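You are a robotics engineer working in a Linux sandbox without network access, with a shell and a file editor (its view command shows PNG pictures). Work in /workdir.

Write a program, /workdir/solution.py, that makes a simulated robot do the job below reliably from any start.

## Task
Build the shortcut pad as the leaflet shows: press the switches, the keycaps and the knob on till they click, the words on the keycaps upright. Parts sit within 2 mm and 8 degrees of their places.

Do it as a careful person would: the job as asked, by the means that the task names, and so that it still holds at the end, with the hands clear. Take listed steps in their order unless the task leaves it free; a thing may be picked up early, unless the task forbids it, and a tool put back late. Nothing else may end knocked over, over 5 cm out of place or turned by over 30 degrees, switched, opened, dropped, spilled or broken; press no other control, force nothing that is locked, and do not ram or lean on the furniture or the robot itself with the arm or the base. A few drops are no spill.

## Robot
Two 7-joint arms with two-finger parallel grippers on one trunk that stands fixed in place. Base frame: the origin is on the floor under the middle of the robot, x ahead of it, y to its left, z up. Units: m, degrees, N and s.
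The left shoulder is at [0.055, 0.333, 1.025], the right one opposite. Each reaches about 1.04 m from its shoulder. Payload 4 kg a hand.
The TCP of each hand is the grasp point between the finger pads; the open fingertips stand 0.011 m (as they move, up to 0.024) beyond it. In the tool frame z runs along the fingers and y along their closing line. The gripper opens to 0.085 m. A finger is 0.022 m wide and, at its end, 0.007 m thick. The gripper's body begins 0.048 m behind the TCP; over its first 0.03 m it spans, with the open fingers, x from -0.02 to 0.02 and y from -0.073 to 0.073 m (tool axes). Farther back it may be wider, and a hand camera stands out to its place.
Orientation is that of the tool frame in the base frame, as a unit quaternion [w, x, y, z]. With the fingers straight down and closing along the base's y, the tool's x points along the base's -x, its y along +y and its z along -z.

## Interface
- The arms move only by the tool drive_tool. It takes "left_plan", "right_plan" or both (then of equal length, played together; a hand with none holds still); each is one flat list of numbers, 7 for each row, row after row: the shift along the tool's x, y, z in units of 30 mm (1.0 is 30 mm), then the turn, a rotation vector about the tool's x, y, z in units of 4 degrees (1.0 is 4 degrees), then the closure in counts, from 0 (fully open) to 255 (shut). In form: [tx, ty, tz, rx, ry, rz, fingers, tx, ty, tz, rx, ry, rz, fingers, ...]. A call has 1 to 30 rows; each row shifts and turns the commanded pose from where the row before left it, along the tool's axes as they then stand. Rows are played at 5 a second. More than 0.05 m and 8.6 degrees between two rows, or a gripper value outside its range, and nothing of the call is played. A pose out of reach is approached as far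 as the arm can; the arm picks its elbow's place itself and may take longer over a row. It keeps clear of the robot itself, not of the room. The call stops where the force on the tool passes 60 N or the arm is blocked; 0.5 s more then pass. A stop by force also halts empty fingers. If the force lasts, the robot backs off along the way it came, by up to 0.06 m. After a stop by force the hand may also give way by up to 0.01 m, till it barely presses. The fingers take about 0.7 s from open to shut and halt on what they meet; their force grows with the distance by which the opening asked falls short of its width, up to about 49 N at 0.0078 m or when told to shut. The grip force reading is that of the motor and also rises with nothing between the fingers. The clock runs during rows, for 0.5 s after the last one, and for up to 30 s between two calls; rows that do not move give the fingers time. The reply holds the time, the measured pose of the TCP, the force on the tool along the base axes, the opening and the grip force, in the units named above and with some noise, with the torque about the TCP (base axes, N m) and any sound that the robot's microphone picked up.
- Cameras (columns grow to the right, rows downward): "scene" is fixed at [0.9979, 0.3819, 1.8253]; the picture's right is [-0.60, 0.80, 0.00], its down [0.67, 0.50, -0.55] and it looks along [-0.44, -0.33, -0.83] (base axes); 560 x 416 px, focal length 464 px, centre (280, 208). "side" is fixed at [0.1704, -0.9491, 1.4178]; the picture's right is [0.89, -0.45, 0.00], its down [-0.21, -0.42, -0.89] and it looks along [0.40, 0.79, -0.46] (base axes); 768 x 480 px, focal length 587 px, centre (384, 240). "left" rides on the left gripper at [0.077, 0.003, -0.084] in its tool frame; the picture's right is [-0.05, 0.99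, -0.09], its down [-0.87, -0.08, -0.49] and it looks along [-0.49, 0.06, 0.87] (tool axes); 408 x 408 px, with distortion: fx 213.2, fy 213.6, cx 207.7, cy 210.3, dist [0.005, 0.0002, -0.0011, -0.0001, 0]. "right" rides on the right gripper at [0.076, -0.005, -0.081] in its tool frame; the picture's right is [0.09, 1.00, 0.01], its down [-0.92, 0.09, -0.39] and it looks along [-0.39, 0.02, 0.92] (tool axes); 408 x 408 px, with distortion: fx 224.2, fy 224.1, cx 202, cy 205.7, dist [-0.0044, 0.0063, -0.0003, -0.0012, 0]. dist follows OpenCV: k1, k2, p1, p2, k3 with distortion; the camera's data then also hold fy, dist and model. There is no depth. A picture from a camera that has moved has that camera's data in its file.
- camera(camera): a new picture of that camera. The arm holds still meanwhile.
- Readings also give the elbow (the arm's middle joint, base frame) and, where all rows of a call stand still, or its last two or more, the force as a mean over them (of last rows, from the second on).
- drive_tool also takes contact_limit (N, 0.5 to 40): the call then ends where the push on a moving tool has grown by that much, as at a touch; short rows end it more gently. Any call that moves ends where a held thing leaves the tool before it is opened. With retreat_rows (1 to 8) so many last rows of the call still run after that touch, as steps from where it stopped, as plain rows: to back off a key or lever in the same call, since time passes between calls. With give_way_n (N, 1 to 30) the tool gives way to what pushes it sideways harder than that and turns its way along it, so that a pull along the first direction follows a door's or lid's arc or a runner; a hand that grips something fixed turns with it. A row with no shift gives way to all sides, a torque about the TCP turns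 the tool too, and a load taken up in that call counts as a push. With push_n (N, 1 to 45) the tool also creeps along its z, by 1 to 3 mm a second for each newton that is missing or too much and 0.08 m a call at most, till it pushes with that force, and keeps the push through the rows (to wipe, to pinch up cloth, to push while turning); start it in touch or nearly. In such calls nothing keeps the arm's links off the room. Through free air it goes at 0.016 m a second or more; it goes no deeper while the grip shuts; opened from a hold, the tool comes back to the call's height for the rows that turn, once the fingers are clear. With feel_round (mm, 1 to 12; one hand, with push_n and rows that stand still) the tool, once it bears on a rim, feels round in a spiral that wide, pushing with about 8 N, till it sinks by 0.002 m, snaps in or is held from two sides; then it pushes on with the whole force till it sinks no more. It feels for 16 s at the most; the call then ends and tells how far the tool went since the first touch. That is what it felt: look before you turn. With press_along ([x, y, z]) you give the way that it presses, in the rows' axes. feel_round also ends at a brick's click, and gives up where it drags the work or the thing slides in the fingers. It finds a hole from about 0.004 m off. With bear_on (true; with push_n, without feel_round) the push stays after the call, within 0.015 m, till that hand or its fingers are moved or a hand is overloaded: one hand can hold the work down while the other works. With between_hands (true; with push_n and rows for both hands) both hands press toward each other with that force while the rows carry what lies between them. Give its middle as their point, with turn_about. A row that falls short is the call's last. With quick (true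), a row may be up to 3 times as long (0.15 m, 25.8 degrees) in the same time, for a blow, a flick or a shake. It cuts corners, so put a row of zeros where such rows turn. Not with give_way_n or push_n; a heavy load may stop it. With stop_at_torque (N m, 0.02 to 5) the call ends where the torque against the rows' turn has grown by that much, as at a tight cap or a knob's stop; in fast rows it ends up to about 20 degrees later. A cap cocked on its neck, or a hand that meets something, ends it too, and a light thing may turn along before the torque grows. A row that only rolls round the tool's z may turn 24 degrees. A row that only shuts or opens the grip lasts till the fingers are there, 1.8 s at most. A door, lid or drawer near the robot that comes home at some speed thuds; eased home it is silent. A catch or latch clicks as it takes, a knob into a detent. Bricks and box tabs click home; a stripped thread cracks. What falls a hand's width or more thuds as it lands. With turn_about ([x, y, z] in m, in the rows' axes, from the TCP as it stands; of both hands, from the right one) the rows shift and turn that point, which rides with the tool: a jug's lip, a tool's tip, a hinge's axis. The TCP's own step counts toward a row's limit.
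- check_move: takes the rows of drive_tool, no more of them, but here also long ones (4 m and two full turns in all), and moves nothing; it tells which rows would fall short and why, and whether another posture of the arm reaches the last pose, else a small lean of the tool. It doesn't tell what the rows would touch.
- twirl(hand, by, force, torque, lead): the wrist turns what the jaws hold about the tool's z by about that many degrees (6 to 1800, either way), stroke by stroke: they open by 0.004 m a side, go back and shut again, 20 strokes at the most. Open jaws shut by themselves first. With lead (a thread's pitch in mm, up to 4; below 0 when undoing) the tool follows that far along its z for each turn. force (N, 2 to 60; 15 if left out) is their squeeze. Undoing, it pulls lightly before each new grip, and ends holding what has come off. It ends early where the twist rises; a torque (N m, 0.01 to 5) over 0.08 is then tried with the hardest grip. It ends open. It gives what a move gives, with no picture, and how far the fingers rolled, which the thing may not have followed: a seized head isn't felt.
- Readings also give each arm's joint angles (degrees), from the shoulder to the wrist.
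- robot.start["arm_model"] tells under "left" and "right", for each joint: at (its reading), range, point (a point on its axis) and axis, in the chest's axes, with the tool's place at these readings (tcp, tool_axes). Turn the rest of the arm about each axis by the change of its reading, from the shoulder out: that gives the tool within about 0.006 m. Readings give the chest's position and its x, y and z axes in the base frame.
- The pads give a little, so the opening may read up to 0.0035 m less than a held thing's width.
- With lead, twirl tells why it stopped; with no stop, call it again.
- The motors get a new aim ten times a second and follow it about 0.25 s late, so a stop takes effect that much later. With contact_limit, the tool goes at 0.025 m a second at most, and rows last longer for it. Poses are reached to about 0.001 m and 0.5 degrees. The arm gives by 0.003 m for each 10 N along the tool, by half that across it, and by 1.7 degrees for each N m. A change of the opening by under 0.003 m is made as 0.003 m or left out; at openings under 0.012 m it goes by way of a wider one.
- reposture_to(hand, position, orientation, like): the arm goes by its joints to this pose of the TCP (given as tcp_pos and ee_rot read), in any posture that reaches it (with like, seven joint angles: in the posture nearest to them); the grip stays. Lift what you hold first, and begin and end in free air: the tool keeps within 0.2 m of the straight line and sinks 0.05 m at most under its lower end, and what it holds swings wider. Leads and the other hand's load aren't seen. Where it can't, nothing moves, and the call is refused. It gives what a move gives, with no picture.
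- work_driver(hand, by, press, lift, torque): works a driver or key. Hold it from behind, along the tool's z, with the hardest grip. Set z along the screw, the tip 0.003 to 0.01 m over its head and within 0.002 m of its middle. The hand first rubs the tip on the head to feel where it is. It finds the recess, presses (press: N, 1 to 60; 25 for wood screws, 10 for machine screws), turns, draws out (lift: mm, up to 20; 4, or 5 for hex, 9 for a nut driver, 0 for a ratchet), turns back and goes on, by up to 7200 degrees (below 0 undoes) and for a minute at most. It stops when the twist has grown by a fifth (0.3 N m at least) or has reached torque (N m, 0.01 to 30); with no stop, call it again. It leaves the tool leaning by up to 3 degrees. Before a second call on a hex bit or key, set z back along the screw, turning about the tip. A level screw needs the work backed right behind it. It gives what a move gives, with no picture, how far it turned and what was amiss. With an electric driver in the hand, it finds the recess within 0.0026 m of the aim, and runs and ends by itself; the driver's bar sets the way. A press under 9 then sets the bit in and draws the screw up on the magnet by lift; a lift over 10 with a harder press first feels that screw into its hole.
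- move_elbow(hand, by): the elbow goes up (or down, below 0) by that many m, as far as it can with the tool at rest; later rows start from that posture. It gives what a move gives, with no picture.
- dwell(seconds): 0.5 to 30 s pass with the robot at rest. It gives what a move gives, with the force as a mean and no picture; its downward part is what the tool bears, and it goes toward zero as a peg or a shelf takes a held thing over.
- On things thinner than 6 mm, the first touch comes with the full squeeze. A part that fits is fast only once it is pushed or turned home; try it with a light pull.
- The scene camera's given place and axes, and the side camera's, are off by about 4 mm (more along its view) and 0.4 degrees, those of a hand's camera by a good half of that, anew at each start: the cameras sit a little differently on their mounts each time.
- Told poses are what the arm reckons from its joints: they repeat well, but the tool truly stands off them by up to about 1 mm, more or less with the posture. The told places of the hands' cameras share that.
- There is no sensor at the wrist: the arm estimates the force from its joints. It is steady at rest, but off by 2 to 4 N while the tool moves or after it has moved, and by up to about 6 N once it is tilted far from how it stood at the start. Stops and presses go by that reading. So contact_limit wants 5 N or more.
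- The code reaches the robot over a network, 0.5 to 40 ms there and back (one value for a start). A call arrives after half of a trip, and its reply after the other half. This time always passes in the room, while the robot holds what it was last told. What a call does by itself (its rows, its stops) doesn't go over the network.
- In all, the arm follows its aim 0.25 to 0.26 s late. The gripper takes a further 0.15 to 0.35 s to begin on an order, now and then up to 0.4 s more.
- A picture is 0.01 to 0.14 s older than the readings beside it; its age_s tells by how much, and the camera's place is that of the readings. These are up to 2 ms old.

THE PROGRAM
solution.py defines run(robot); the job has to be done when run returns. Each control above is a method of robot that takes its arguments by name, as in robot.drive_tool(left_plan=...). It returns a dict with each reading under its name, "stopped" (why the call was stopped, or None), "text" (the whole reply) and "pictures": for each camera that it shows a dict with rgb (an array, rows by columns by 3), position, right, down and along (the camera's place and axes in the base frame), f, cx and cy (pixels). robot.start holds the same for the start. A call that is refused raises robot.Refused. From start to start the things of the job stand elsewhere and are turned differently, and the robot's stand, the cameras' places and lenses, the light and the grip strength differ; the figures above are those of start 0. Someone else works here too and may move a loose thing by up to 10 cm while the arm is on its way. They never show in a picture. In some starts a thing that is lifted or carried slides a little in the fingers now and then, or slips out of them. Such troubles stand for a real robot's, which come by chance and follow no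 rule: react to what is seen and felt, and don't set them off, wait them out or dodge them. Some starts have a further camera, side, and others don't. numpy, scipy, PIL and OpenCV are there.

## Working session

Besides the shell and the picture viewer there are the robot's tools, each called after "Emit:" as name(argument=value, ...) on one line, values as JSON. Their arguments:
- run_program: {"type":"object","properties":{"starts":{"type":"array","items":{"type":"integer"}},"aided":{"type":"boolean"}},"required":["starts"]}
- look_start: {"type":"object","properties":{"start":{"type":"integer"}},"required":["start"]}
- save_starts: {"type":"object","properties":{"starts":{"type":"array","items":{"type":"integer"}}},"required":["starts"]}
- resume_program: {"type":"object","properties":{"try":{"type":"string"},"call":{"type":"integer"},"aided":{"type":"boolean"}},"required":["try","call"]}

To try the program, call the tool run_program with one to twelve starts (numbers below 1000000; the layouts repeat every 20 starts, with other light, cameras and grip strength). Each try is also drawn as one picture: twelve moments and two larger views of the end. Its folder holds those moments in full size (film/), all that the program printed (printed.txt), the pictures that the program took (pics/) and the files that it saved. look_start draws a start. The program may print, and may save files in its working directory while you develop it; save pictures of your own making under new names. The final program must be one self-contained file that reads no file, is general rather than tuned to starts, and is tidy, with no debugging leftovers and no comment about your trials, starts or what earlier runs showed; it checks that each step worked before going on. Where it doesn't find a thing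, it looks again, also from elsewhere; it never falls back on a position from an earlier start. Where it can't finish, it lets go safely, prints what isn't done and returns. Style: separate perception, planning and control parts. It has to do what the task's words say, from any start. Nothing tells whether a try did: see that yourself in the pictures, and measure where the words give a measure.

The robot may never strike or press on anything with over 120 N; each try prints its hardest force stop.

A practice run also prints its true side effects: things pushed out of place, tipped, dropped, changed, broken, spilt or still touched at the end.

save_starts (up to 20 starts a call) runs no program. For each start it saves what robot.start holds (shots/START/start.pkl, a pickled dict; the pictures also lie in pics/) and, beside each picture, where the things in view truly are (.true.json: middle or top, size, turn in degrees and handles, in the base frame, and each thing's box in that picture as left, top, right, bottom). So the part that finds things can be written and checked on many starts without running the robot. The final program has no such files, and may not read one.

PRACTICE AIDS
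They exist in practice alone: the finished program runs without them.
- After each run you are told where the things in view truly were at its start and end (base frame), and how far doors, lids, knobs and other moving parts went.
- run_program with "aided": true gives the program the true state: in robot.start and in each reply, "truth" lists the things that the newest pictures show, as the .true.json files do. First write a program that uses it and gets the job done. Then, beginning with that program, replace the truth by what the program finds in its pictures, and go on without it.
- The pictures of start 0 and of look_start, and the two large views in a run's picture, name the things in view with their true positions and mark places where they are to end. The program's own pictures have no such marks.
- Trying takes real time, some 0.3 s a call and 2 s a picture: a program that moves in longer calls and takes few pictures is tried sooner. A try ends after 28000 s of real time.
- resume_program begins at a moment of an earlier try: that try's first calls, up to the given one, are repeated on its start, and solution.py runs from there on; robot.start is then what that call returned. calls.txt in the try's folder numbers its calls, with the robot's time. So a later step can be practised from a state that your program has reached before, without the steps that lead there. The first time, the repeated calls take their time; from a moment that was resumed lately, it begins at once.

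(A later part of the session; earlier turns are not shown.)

```bash
cd /workdir && ls && wc -l src/*.py
```

```text
build.py
casemed.npy
data
dbg.py
dev.py
drop.py
e1.py
e2.py
e3.py
e4.py
e5.py
ed.py
exp_base.py
expc.py
faces.pkl
fitgeo.py
geo.py
lg.py
mont.py
old
pics
runs
shots
solution.py
src
src_bak_018
start0
t_a.py
t_b.py
t_c.py
t_case.py
t_case2.py
t_case3.py
t_p.py
t_part.py
t_s.py
t_w.py
t_w2.py
tb.sh
  121 src/10_base.py
   75 src/20_kit.py
  137 src/30_view.py
  134 src/35_case.py
  177 src/40_parts.py
  101 src/45_stray.py
  246 src/50_plan.py
  122 src/60_arm.py
  184 src/70_job.py
  123 src/75_find.py
  195 src/80_build.py
 1615 total
```

```bash
cd /workdir && cat src/10_base.py src/20_kit.py src/50_plan.py
```

```text
"""Builds the shortcut pad: six switches, six keycaps and the knob, each pressed on till it clicks."""
import copy
import itertools
from dataclasses import dataclass, replace

import cv2
import numpy as np
from scipy.ndimage import gaussian_filter1d, maximum_filter
from scipy.optimize import least_squares
from scipy.spatial.transform import Rotation

# ------------------------------------------------------------------------------------ geometry

MM = 1e-3
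UP = np.array([0.0, 0.0, 1.0])
QUARTERS = (0, 90, 180, 270)


class Trouble(Exception):
    """A step did not work."""


class Slip(Trouble):
    """A part has left the fingers."""


class Missing(Trouble):
    """Something is not to be found anywhere."""


def spin(degrees):
    """Rotation about the vertical."""
    c, s = np.cos(np.radians(degrees)), np.sin(np.radians(degrees))
    return np.array([[c, -s, 0.0], [s, c, 0.0], [0.0, 0.0, 1.0]])


def fingertip(opening):
    """How far the fingertips stand beyond the TCP."""
    return 0.0246 - 0.0136 * (max(opening, 0.0) / 0.085) ** 2.7


def wrap(angle, period=360.0):
    return (angle + period / 2) % period - period / 2


def heading(vector):
    return float(np.degrees(np.arctan2(vector[1], vector[0])))


def flat(vector):
    """Length of vectors as seen from above."""
    vector = np.asarray(vector)
    return np.hypot(vector[..., 0], vector[..., 1])


def unit(vector):
    return vector / np.linalg.norm(vector, axis=-1, keepdims=True)


def at_height(point, z):
    return np.array([point[0], point[1], z])


def ramp(value, zero, one):
    return np.clip((value - zero) / (one - zero), 0.0, 1.0)


@dataclass
class Pose:
    """An upright frame: its origin and its turn about the vertical, in degrees."""
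    pos: np.ndarray
    yaw: float = 0.0

    def world(self, points):
        return np.asarray(points, float) @ spin(self.yaw).T + self.pos

    def local(self, points):
        return (np.asarray(points, float) - self.pos) @ spin(self.yaw)

    def moved(self, x=0.0, y=0.0, z=0.0, yaw=0.0):
        return Pose(self.world([x, y, z]), self.yaw + yaw)


@dataclass
class Body:
    """A frame that may lie anyhow: its origin, and its axes as columns."""
    pos: np.ndarray
    axes: np.ndarray

    def world(self, points):
        return np.asarray(points, float) @ self.axes.T + self.pos

    @property
    def tilt(self):
        return float(np.degrees(np.arccos(np.clip(self.axes[2, 2], -1, 1))))


@dataclass
class Hand:
    """A pose of a hand with its fingers down: the TCP, the yaw, and a pitch that lifts the camera."""
    pos: np.ndarray
    yaw: float
    pitch: float = 0.0

    @property
    def axes(self):
        c, s = np.cos(np.radians(self.pitch)), np.sin(np.radians(self.pitch))
        return spin(self.yaw) @ np.array([[-c, 0.0, -s], [0.0, 1.0, 0.0], [s, 0.0, -c]])

    def world(self, points):
        return np.asarray(points, float) @ self.axes.T + self.pos

    def shifted(self, by):
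        return replace(self, pos=self.pos + by)

    def at(self, z):
        return replace(self, pos=at_height(self.pos, z))

    def bringing(self, point, to):
        """The hand shifted so that a point of its tool frame comes to a place."""
        return self.shifted(to - self.world(point))
# --------------------------------------------------------------------- the kit and its leaflet

CASE_SIZE = np.array([175.7, 93.7]) * MM
CASE_HEIGHT = 20 * MM
TRAY_FLOOR = 4.5 * MM
RIM_HEIGHT = 10 * MM
RIM_WIDTH = 3 * MM
STEM = 8.3 * MM

# Places on the case's plate, whose x runs toward the knob and whose y toward the back row.
SOCKETS = [(x * MM, y * MM) for y in (18.4, -18.4) for x in (-59.75, -22.9, 13.95)]
SHAFT = (61 * MM, 0.0)
BARE_SPOTS = [(40 * MM, 0.0), (62 * MM, -31 * MM)]
SHELF = (56 * MM, 32 * MM)


@dataclass(frozen=True)
class Shape:
    """A part's size; the heights of its top face, its upright sides and the gripping fingertips;
    and those of its foot over the plate as it perches on its seat, has entered it and is home."""
    width: float
    height: float
    face: float
    side: float
    grip: float
    perched: float
    entered: float
    home: float


SWITCH = Shape(*np.array([15.0, 16.5, 11.7, 10.0, 7.2, 0.0, -3.9, -5.0]) * MM)
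KEYCAP = Shape(*np.array([19.6, 11.0, 11.0, 11.0, 3.0, 12.1, 9.5, 8.0]) * MM)
KNOB = Shape(*np.array([26.5, 17.0, 17.0, 17.0, 5.0, 12.5, 3.6, 2.2]) * MM)


@dataclass(frozen=True)
class Kind:
    """A kind of part, with the hue (degrees) of a coloured keycap and the word on it."""
    name: str
    shape: Shape
    hue: float = None
    word: str = None


STEPS = [(Kind("switch", SWITCH), place) for place in SOCKETS] + list(zip(
    [Kind("blue keycap", KEYCAP, 215, "COPY"), Kind("green keycap", KEYCAP, 125, "PASTE"),
     Kind("yellow keycap", KEYCAP, 46, "UNDO"), Kind("white keycap", KEYCAP, None, "PLAY"),
     Kind("red keycap", KEYCAP, 356, "MUTE"), Kind("purple keycap", KEYCAP, 278, "SAVE"),
     Kind("knob", KNOB)], SOCKETS + [SHAFT]))

# The pad as square blocks, each with its width and the height of its top over the plate.
SHAFT_BLOCKS = [(6, 12), (11, 3)]
SEATED_BLOCKS = {SWITCH: [(15, 6.7), (6, 11.5)], KEYCAP: [(19.6, 19)], KNOB: [(26.5, 19.2)]}


class Relief:
    """The heights of the bench, the case and the parts that the first so many steps have put on it."""

    def __init__(self, case, steps_done):
        blocks = [(SHAFT, block) for block in SHAFT_BLOCKS]
        blocks += [(place, block) for kind, place in STEPS[:steps_done] for block in SEATED_BLOCKS[kind.shape]]
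        self.case = case
        self.blocks = np.array([[0, 0, *CASE_SIZE, 0]]
                               + [[*place, width * MM, width * MM, top * MM] for place, (width, top) in blocks])
        self.summit = case.pos[2] + self.blocks[:, 4].max()

    def under(self, points, margin=0.0):
        """The height under each point, with every block grown sideways by margin."""
        local = self.case.local(points)
        height = np.full(local.shape[:-1], -CASE_HEIGHT)
        for x, y, length, width, top in self.blocks:
            over = (abs(local[..., 0] - x) < length / 2 + margin) & (abs(local[..., 1] - y) < width / 2 + margin)
            height[over & (height < top)] = top
        return height + self.case.pos[2]


# ------------------------------------------------------------------------------------ planning

FULL_STRETCH = 0.727
WRIST_TURNS = (15, 315)
PITCHES = (0, 8, -8, 16, -16, 23, -23, 29, -29, 35, -35)
ROLL_PITCHES = (-35, -24, -12, 0, 12, 24, 35, 42)
SHELF_TURNS = range(0, 360, 45)
OFFSETS = np.array([0, 4, -4, 8, -8, 12, -12]) * MM
PAD_WIDTH = 22 * MM
FINGER_GAP = 2.5 * MM
WALL_MARGIN = 12 * MM
ARM_CHANGE = 0.8

# Across a finger: half its width, how far out from the pad's face, and how far up from the tip.
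FINGER = np.array([(half, out, up) for half, out, ups in (
    (11, 0, (0, 6, 12, 20)), (11, 7, (0, 6, 12, 20)), (7.5, 13.5, (6, 12, 20))) for up in ups]) * MM

# In the tool frame: the wrist, the camera, and corners of the fingers, knuckles and housings.
WRIST = np.array([0.0, 0.0, -0.3095])
CAMERA = np.array([0.078, 0.0, -0.083])
HULL = np.array([[x, y, z] for xs, half, zs in (
    ((-11, 11), 22, (25,)), ((-18, 18), 40, (-25,)), ((-18, 18), 67, (-62, -78)), ((-65,), 20, (-70, -125)),
    ((100,), 20, (-82, -110)), ((-30, 70), 45, (-120, -150)), ((-38, 38), 38, (-90, -260)))
    for x in xs for y in (-half, half) for z in zs]) * MM


def hold(shape, foot, yaw, pitch, offset):
    """The hand whose pads lie on the sides of an upright part, off their middle by offset."""
    lean, hand = np.radians(abs(pitch)), Hand(foot, yaw, pitch)
    low = shape.grip - min(0.6 * MM, PAD_WIDTH * lean)
    overlap, slope = shape.side - low, max(np.tan(lean), 1e-6)
    behind = (min(PAD_WIDTH * np.cos(lean), overlap / slope) - overlap * slope) / 2
    return hand.bringing(low_corner(shape.width, pitch),
                         Pose(foot, yaw).world([np.copysign(behind, pitch) + offset, 0, low]))


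def low_corner(opening, pitch):
    """The lowest edge of the fingertips, in the tool frame."""
    return np.array([-np.copysign(PAD_WIDTH / 2, pitch), 0.0, fingertip(opening)])


def finger_points(width):
    """Points on the outside of the fingers as they stand open round a width, in the tool frame."""
    return np.array([[x * half, side * (width / 2 + FINGER_GAP + out), fingertip(width) - up]
                     for x in np.linspace(-1, 1, 5) for side in (-1, 1) for half, out, up in FINGER])


def crowding(around, points):
    """How likely points of the fingers are to land on something beside a part, from 0 to 1."""
    low = ramp(points[:, 2] - around.foot.pos[2], RIM_HEIGHT + MM, RIM_HEIGHT - 3 * MM)
    return float((ramp(around.room(points), 6 * MM, -1.5 * MM) ** 2 * (0.15 + 0.85 * low)).max())


def hindrance(carry, around, relief, missed):
    """The cost of what is in the way of a grasp, and of its likeness to grasps that have missed."""
    grasp = carry.grasp
    points = grasp.world(finger_points(carry.width))
    cost = sum(1.0 + 3 * (np.linalg.norm(grasp.pos - other.pos) < 3 * MM) for other in missed
               if flat(grasp.pos - other.pos) < 0.03 and abs(wrap(grasp.yaw - other.yaw, 180)) < 20)
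    for margin, weight in ((2 * MM, 4), (0.0, 12)):
        cost += weight * np.sqrt(ramp((relief.under(points, margin) - points[:, 2]).max(), 0.0, 6 * MM))
    return cost + (8 * crowding(around, points) if around.foot.pos[2] < relief.case.pos[2] - 8 * MM else 0)


def between(start, end, step):
    """Evenly spaced hands from after start up to end."""
    turn = np.hypot(end.yaw - start.yaw, end.pitch - start.pitch)
    count = int(np.ceil(max(1, np.linalg.norm(end.pos - start.pos) / step, turn / 8) - 1e-6))
    ends = [np.r_[hand.pos, hand.yaw, hand.pitch] for hand in (start, end)]
    return [Hand(values[:3], *values[3:]) for values in np.linspace(*ends, count + 1)[1:]]


class Reach:
    """Where one arm can take its hand: how far it stretches, how its wrist turns, what is in its way."""

    def __init__(self, side):
        self.sense = 1 if side == "left" else -1
        self.shoulder = np.array([0.06, 0.33 * self.sense, 1.025])
        self.wall = None

    def spare(self, hand):
        """How much farther the arm could stretch."""
        return FULL_STRETCH - np.linalg.norm(hand.world(WRIST) - self.shoulder)

    def intrusion(self, hand):
        """How much too near the hand comes to the wall."""
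        if self.wall is None:
            return 0.0
        return max(0.0, self.wall.local(hand.world(HULL))[:, 0].max() + WALL_MARGIN)

    def nearest(self, hand):
        """The hand shifted on its level till it is within reach and off the wall."""
        for _ in range(200):
            if self.wall:
                hand = hand.shifted(spin(self.wall.yaw) @ [-self.intrusion(hand), 0, 0])
            if self.spare(hand) >= 0:
                break
            hand = hand.shifted(0.003 * at_height(self.shoulder - hand.pos, 0))
        return hand

    def turn(self, hand):
        """The wrist's turn: 0 with the camera toward the shoulder, growing away from its stop."""
        return self.sense * (hand.yaw - heading(hand.world(WRIST) - self.shoulder)) % 360

    def turned(self, pos, turn):
        return Hand(pos, heading(pos - self.shoulder) + self.sense * turn)

    def unwound(self, hand):
        """The hand with its yaw as the wrist has to take it, kept within the wrist's stops."""
        turn = np.clip(self.turn(hand), WRIST_TURNS[0] - 8, WRIST_TURNS[1] + 8)
        return replace(hand, yaw=self.turned(hand.world(WRIST), turn).yaw)

    def strain(self, hand):
        """How awkward it is to work with the hand there; infinite where it cannot."""
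        spare = min(self.spare(hand) - 8 * MM, self.spare(hand.shifted(0.05 * UP)))
        if spare < 0 or self.intrusion(hand) or not WRIST_TURNS[0] <= self.turn(hand) <= WRIST_TURNS[1]:
            return np.inf
        return 0.6 * ramp(spare, 0.02, 0.0) + abs(self.turn(hand) - 180) / 600

    def lookout(self, target, z, yaw, pitches=PITCHES):
        """The hand at height z with its camera over target, or as nearly so as the arm can."""
        def attempt(pitch):
            hand = Hand(target, yaw, pitch).bringing(CAMERA, target)
            hand = hand.shifted(hand.axes[:, 2] * (z - hand.pos[2]) / hand.axes[2, 2])
            within = self.nearest(self.unwound(self.nearest(hand)))
            return flat(within.pos - hand.pos) + (pitch if pitch > 0 else -6 * pitch) * MM, within
        return min(map(attempt, pitches), key=lambda each: each[0])[1]


@dataclass
class Carry:
    """A part's way in one grip, to its seat or else to the shelf, which is the plate's free corner.

    The pads close on width. The part hangs that far under the TCP, and foot is the point of the
    tool frame on which it will stand. At the goal the hand has that pitch and turn against the case."""
    cost: float
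    reach: Reach
    grasp: Hand
    width: float
    hang: float
    foot: np.ndarray
    pitch: float
    turn: float
    to_seat: bool = False


def grips(shape, to_seat):
    """The pitches and offsets at which a part is held well enough, each with its cost."""
    for pitch, offset in itertools.product(PITCHES, OFFSETS):
        bearing = min(PAD_WIDTH, (shape.side - shape.grip) / np.tan(np.radians(abs(pitch) + 1e-3)))
        if abs(offset) <= max(bearing / 2 + (-2 if to_seat or shape is KNOB else 2) * MM, 0):
            yield pitch, offset, (pitch / 17) ** 2 * (1.0 if to_seat else 0.3) + (offset / (8 * MM)) ** 2


def carries(reaches, kind, foot, case, goal, to_seat):
    """All ways to bring a part from foot to goal in one grip."""
    shape = kind.shape
    for reach, (pitch, offset, cost) in itertools.product(reaches, grips(shape, to_seat)):
        ends = {turn: reach.strain(hold(shape, goal.pos, goal.yaw + turn, pitch, offset)) for turn in QUARTERS}
        for turn in range(0, 360, 30 if shape is KNOB else 90):
            end = turn if kind.word else min(ends, key=ends.get)
            if ends[end] < np.inf:
                grasp = hold(shape, foot.pos, foot.yaw + turn, pitch, offset)
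                total = cost + reach.strain(grasp) + ends[end]
                if total < np.inf:
                    yield Carry(total, reach, reach.unwound(grasp), shape.width, grasp.pos[2] - foot.pos[2],
                                (foot.pos - grasp.pos) @ grasp.axes, pitch, goal.yaw + end - case.yaw, to_seat)


def upright_carries(reaches, kind, foot, case, place):
    """The ways to take an upright part straight to its seat, or to the shelf for a better grip."""
    seat = case.moved(*place, kind.shape.home)
    yield from carries(reaches, kind, foot, case, seat, True)
    for turn in QUARTERS if kind.word else (0,):
        shelf = case.moved(*SHELF, yaw=turn)
        onward = list(carries(reaches, kind, shelf, case, seat, True))
        for reach in reaches:
            rest = 2.5 + min((later.cost + ARM_CHANGE * (later.reach is not reach) for later in onward),
                             default=20 + abs(wrap(turn)) / 10)
            for carry in carries([reach], kind, foot, case, shelf, False):
                yield replace(carry, cost=carry.cost + rest)


def closing_lines(shape, body):
    """The hand's yaws at which the pads can close on a tumbled part, each with the width and a cost."""
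    x, y, top = body.axes.T
    lines = [(x, shape.width), (y, shape.width), (top, shape.face)]
    if shape is KNOB:
        level = spin(heading(top) + 90)[:, 0]
        lines[:2] = [(Rotation.from_rotvec(top * angle, degrees=True).apply(level), shape.width)
                     for angle in range(0, 180, 30)]
    for line, width in lines:
        if abs(line[2]) < 0.6:
            for turn in (90, 270):
                yield heading(line) + turn, width, 12 * line[2] ** 2


def rolls(body, yaw):
    """Pitches at the grasp and at the shelf that leave a part on a face, the cheaper the more upright."""
    ahead, across, up = body.axes[:, 2] @ spin(yaw)
    lean = np.degrees(np.arctan2(ahead, up))
    for pitch in ROLL_PITCHES:
        if abs(across) > 0.7:
            yield pitch, pitch, 14.0
            continue
        for goal in (0, 90, -90, 180):
            wanted = pitch + wrap(goal - lean)
            end = float(np.clip(wanted, ROLL_PITCHES[0], ROLL_PITCHES[-1]))
            if abs(wanted - end) < (21 if goal % 180 else 33):
                yield pitch, end, ((wanted - end) / 12) ** 2 + abs(goal) / 9


def righting_carries(reaches, shape, body, case):
    """The ways to take a tumbled part to the shelf and to roll it toward upright on the way."""
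    lowest = body.world(body_points(shape))[:, 2].min()
    for reach, (yaw, width, line_cost) in itertools.product(reaches, closing_lines(shape, body)):
        for pitch, end, roll_cost in rolls(body, yaw):
            start, finish = Hand(body.pos, yaw, pitch), Hand(body.pos, yaw, end)
            height = -(body_points(shape) @ (finish.axes @ start.axes.T @ body.axes)[2]).min()
            goal = case.world([*SHELF, height])
            ends = {turn: reach.strain(Hand(goal, case.yaw + turn, end).bringing(fingertip(width) * UP, goal))
                    for turn in SHELF_TURNS}
            turn = min(ends, key=ends.get)
            for aside, beyond in itertools.product(OFFSETS[:5], np.arange(-6, 1 if shape is KNOB else 7, 1.5) * MM):
                middle = np.array([aside, 0.0, fingertip(width) + beyond])
                grasp, foot = start.bringing(middle, body.pos), middle - height * finish.axes[2]
                gaps = (grasp.world(low_corner(width, pitch))[2] - lowest, (low_corner(width, end) - foot) @ finish.axes[2])
                cost = (line_cost + roll_cost + reach.strain(grasp) + ends[turn] + (pitch ** 2 + end ** 2) / 2000
                        + (aside / (5 * MM)) ** 2 + ((beyond + 4 * MM) / (5 * MM)) ** 2
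                        + sum(max(0.0, 1.5 - gap / MM) for gap in gaps) * 1.5)
                if cost < np.inf:
                    yield Carry(cost, reach, reach.unwound(grasp), width, middle[2] + 0.6 * shape.width, foot, end, turn)


def best_carry(options, in_use, around, relief, missed):
    """The cheapest of some carries, counting a change of arms and what is in the way."""
    best, least = None, np.inf
    for carry in sorted(options, key=lambda carry: carry.cost):
        if carry.cost < least:
            cost = carry.cost + ARM_CHANGE * (carry.reach is not in_use) + hindrance(carry, around, relief, missed)
            if cost < least:
                best, least = carry, cost
    if best is None:
        raise Trouble("the part lies where no hand can grip it")
    return best
```

```bash
cd /workdir && cat src/60_arm.py src/70_job.py
```

```text
# ------------------------------------------------------------------------------------- control

STILL = [0.0] * 6


class Arm:
    """One arm: it moves, presses, grips and takes pictures, and checks what it did."""

    def __init__(self, robot, side):
        self.robot, self.side, self.reply = robot, side, robot.start
        self.reach = Reach(side)
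        self.counts, self.held, self.snaps = 0, None, 0
        self.mount, self.level, self.balance, self.wood = np.zeros(6), 0.0, np.ones(3), None
        self.aim = self.reach.turned(self.pos, 180 - self.reply[side + "_joint angles"][6])
        self.resync()

    @property
    def pos(self):
        """The TCP, less the height by which this arm's readings differ from the other's."""
        return np.array(self.reply[self.side + "_tcp_pos"], float) - self.level * UP

    @property
    def axes(self):
        w, x, y, z = self.reply[self.side + "_ee_rot"]
        return Rotation.from_quat([x, y, z, w]).as_matrix()

    @property
    def opening(self):
        return self.reply[self.side + "_opening"]

    @property
    def tips(self):
        return self.where(fingertip(self.opening) * UP)

    @property
    def slipped(self):
        return "left the tool" in str(self.reply["stopped"])

    def where(self, point):
        """The measured place of a point of the tool frame."""
        return self.pos + self.axes @ point

    def resync(self):
        """Takes the measured pose as the commanded one, as the robot does after a stop."""
        yaw = self.aim.yaw + wrap(heading(self.axes[:, 1]) - 90 - self.aim.yaw)
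        self.aim, self.aim_axes = Hand(self.pos, yaw, np.degrees(np.arcsin(self.axes[2, 0]))), self.axes

    def drive(self, rows, **options):
        """Plays rows; False if they were cut short."""
        for first in range(0, len(rows), 30):
            plan = [float(value) for row in rows[first:first + 30] for value in (*row, self.counts)]
            self.reply = self.robot.drive_tool(**{self.side + "_plan": plan}, **options)
            self.snaps += sum(line.startswith("heard") and ("snap" in line or "click" in line)
                              for line in self.reply["text"].splitlines())
            short = bool(self.reply["stopped"]) or "out of reach" in self.reply["text"]
            if short or "push_n" in options:
                self.resync()
            if self.held and (self.slipped or self.opening < 5 * MM):
                load, self.held = self.held, None
                self.drive([STILL] * 3)
                self.held = load if self.opening > 8 * MM else None
                raise Slip("the part slipped in the fingers")
            if short:
                return False
        return True

    def follow(self, hands, rest=1, **options):
        """Takes the hand through poses; False if it was stopped on the way."""
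        rows = []
        for goal in hands:
            for hand in between(self.aim, goal, 0.048):
                twist = Rotation.from_matrix(self.aim_axes.T @ hand.axes).as_rotvec(degrees=True)
                twist *= min(1.0, 8.5 / (np.linalg.norm(twist) + 1e-9))
                rows.append([*(self.aim_axes.T @ (hand.pos - self.aim.pos) / 0.03), *(twist / 4)])
                self.aim, self.aim_axes = hand, self.aim_axes @ Rotation.from_rotvec(twist, degrees=True).as_matrix()
        return self.drive(rows + [STILL] * rest, **options)

    def go(self, hand, rest=1, bend=None):
        """A move through free air, on a way that bend may shift, with its arrival checked."""
        for _ in range(3):
            way = between(self.aim, hand, 0.025 if self.held else 0.042)
            self.follow(map(bend, way) if bend else way, rest)
            if self.reply["stopped"] and not self.slipped:
                break
            twist = np.degrees(Rotation.from_matrix(self.axes.T @ hand.axes).magnitude())
            if np.linalg.norm(self.pos - hand.pos) < 3 * MM and twist < 1.3:
                return
            self.drive([STILL] * 2)
            self.resync()
        raise Trouble(f"the {self.side} hand did not get to {np.round(hand.pos, 3)}")

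    def settle(self, point, place, within):
        """Takes out the error that the last move left between a point of the tool frame and its place."""
        for _ in range(5):
            error = place - self.where(point)
            if np.linalg.norm(error / np.multiply(within, MM)) < 1:
                return
            self.follow([self.aim.shifted(0.7 * error * np.isfinite(within))], rest=0)

    def press(self, force, rows=5, **options):
        """Pushes straight down with a force."""
        self.drive([STILL] * rows, push_n=force, press_along=(-self.axes[2]).tolist(), **options)

    def feel_round(self):
        """Feels round under a light push; True if the held part sank in or is held from the sides."""
        self.press(10, feel_round=3)
        return "sank" in str(self.reply["stopped"])

    def open_to(self, opening):
        self.held = None
        counts = int(np.clip(round(255 * (1 - opening / 0.085)), 0, 255))
        if counts != self.counts:
            self.counts = counts
            self.drive([STILL] * 2)

    def view(self, picture):
        picture = dict(picture, rgb=picture["rgb"] * self.balance, position=picture["position"] - self.level * UP)
        return View(picture, self.pos, self.axes, self.opening, bool(self.held), self.mount)

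    def look(self):
        return self.view(self.robot.camera(camera=self.side)["pictures"][self.side])

BENCH_BELOW_CHEST = 0.16
TOUCH = 7


class Workplace:
    """The bench with the case on it, worked at by one arm at a time while the other waits aside."""

    def __init__(self, robot):
        self.robot = robot
        self.arms = [Arm(robot, "right"), Arm(robot, "left")]
        self.arm = None
        self.case, self.scale, self.middle = None, 1.0, None
        self.steps_done = 0

    @property
    def bench(self):
        return self.case.pos[2] - CASE_HEIGHT

    @property
    def relief(self):
        return Relief(self.case, self.steps_done)

    @property
    def cruise(self):
        """The TCP's height for level moves; a held part goes just over everything, so it cannot fall far."""
        if self.arm.held:
            return self.relief.summit + 6 * MM + self.arm.held.hang
        return self.case.pos[2] + 0.06

    def on_case(self, pos):
        return bool((abs(self.case.local(pos)[:2]) < CASE_SIZE / 2).all())

    def glide(self, hand, **options):
        self.arm.go(self.arm.reach.nearest(hand), bend=self.arm.reach.nearest, **options)

    def rise(self, z):
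        if self.arm.pos[2] < z - 3 * MM:
            self.glide(self.arm.aim.at(z))

    def travel(self, hand):
        """Goes up, across and down to a pose."""
        self.rise(self.cruise)
        if hand.pos[2] < self.cruise - MM:
            self.glide(hand.at(self.cruise))
        self.glide(hand, rest=2)

    def porch(self, arm):
        """A high pose between the robot and the bench, by which an arm comes and goes."""
        own_side = arm.reach.shoulder[1]
        y = np.clip(self.middle[1], own_side - 0.4, own_side + 0.4)
        return arm.reach.turned(np.array([0.36, y, 1.16]), 180)

    def park(self, arm):
        rest = arm.reach.turned(np.array([0.33, 0.42 * arm.reach.sense, 1.2]), 180)
        if arm is self.arm:
            self.rise(self.cruise + 0.04)
            self.glide(self.porch(arm))
            self.arm = None
        else:
            arm.go(arm.reach.turned(np.array([rest.pos[0], arm.pos[1], rest.pos[2]]), 180))
        arm.go(rest)

    def bring(self, arm):
        if arm is not self.arm:
            if self.arm:
                self.park(self.arm)
            self.arm = arm
            arm.go(self.porch(arm))

    def use(self, arm):
        """Has an arm ready for work, with the case measured by its own camera."""
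        changed = arm is not self.arm
        self.bring(arm)
        if arm.wood is None:
            self.calibrate()
        elif changed:
            self.measure_case()

    def look_at(self, target, above, yaw, pitches=PITCHES):
        """A picture from over target, with the TCP that far above the case's plate."""
        self.travel(self.arm.reach.lookout(target, self.case.pos[2] + above, yaw, pitches))
        return self.arm.look()

    def look_at_case(self, turn, pitches=PITCHES, above=0.065):
        """A close picture of the plate's edges, with the hand turned by turn against the case."""
        ahead = spin(turn)[:, 0]
        target = self.case.world([0.03 * ahead[0], -0.028 * ahead[1], 0])
        return self.look_at(target, above, self.case.yaw + turn, pitches)

    def last_fit(self):
        return CaseFit(self.case, self.scale, self.arm.mount)

    def discover_case(self):
        """Finds the case from the hands' first pictures, or else from new ones along the bench."""
        plate = self.robot.start["chest position"][2] - BENCH_BELOW_CHEST + CASE_HEIGHT
        ahead = np.array([0.6, 0.0, plate])
        views = [arm.view(self.robot.start["pictures"][arm.side]) for arm in self.arms]
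        for arm in self.arms:
            self.park(arm)
            arm.open_to(0.0)
        for y in (None, 0.0, 0.2, -0.2):
            if y is not None:
                self.case, self.middle = Pose(ahead), ahead + [0, y, 0]
                self.bring(self.arms[y > 0])
                self.arm.go(self.arm.reach.turned(self.porch(self.arm).pos, WRIST_TURNS[0]))
                views = [self.arm.look()]
            guesses = [guess for view in views for guess in guess_case(view, ahead, (0.6, 1.0))]
            for _, guess in sorted(guesses, key=lambda guess: -guess[0])[:2]:
                self.case, self.middle = guess, guess.pos
                self.bring(self.arms[bool(guess.pos[1] > 0.05)])
                view = self.look_at(guess.pos + [0.07, 0, 0], 0.17, 180)
                fit = find_case(view, self.last_fit(), height=30.0, mount=3.0)
                if fit:
                    self.case = fit.pose
                    return
        raise Missing("the case is not to be seen")

    def measure_case(self, turn=-90, pitches=PITCHES, **doubts):
        """Measures the case from close above it, and looks about from higher up if it has moved."""
        for dx, dy in ((0.07, 0), (0.16, 0), (-0.03, 0), (0.08, 0.08), (0.08, -0.08)):
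            view = self.look_at_case(turn, pitches)
            fit = fit_case([view], self.last_fit(), **doubts)
            if fit.support[0] > 0.8:
                self.case = fit.pose
                return view
            fit = find_case(self.look_at(self.case.pos + [dx, dy, 0], 0.17, 180), self.last_fit(), **doubts)
            if fit:
                self.case = fit.pose
            turn, pitches = -90, PITCHES
        raise Trouble("the case is not to be seen")

    def fingers_over(self, point, turns):
        """The easiest hand with its shut fingertips on a point, and the tips' place in the tool frame."""
        options = []
        for turn, pitch in itertools.product(turns, PITCHES):
            tips = low_corner(0.0, pitch) * [pitch != 0, 1, 1]
            hand = Hand(point, self.case.yaw + turn, pitch).bringing(tips, point)
            options.append((self.arm.reach.strain(hand) + abs(pitch) / 8, hand, tips))
        strain, hand, tips = min(options, key=lambda option: option[0])
        if strain == np.inf:
            raise Trouble(f"the {self.arm.side} hand cannot reach the case")
        return self.arm.reach.unwound(hand), tips

    def touch(self, point, turns=QUARTERS):
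        """Sets the shut fingertips down on a point; gives their place in the tool frame."""
        hand, tips = self.fingers_over(point, turns)
        self.rise(self.cruise)
        self.arm.open_to(0.0)
        self.travel(hand.at(self.cruise))
        self.arm.follow([hand.shifted(6 * MM * UP)], contact_limit=TOUCH)
        self.arm.press(TOUCH)
        return tips

    def feel_plate(self):
        """The plate's height, by a touch."""
        for spot in BARE_SPOTS:
            felt = self.arm.where(self.touch(self.case.world([*spot, 0]), (-90, 90)))[2]
            if abs(felt - self.case.pos[2]) < 9 * MM:
                return felt
        raise Trouble("the case's plate was not felt where it was seen")

    def calibrate(self):
        """Finds how the hand's camera sits, from views all round the case and a touch on it."""
        arm = self.arm
        first = all(other.wood is None for other in self.arms)
        self.case.yaw = self.case.yaw if not first else wrap(self.case.yaw + 90, 180) - 90
        views = [self.measure_case(height=10.0 * first, mount=3.0)]
        views += [self.look_at_case(turn, above=above) for turn, above in
                  ((0, 0.06), (90, 0.06), (180, 0.06), (-110, 0.12))]
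        felt = self.feel_plate()
        views.append(self.look_at_case(-70))
        level = 0.0 if first else felt - self.case.pos[2]
        start = CaseFit(Pose(at_height(self.case.pos, felt), self.case.yaw), self.scale, arm.mount)
        fit = fit_case(views, start, shift=20.0, mount=3.0)
        if min(fit.support[[0, -1]]) < 0.8:
            raise Trouble("the views of the case do not agree")
        self.case = fit.pose
        if first:
            self.case = keys_to_the_left([view.remounted(fit.mount) for view in views], self.case)
        self.case = self.case.moved(z=-level)
        arm.mount, arm.level, arm.balance = fit.mount, level, white_balance(views[-2:], self.case)
        wood = bench_tone(Plan(views[-2], self.case, (0.24, 0.16), 3 * MM))[0]
        arm.wood = wood + np.log(arm.balance[0] / arm.balance[2])
```

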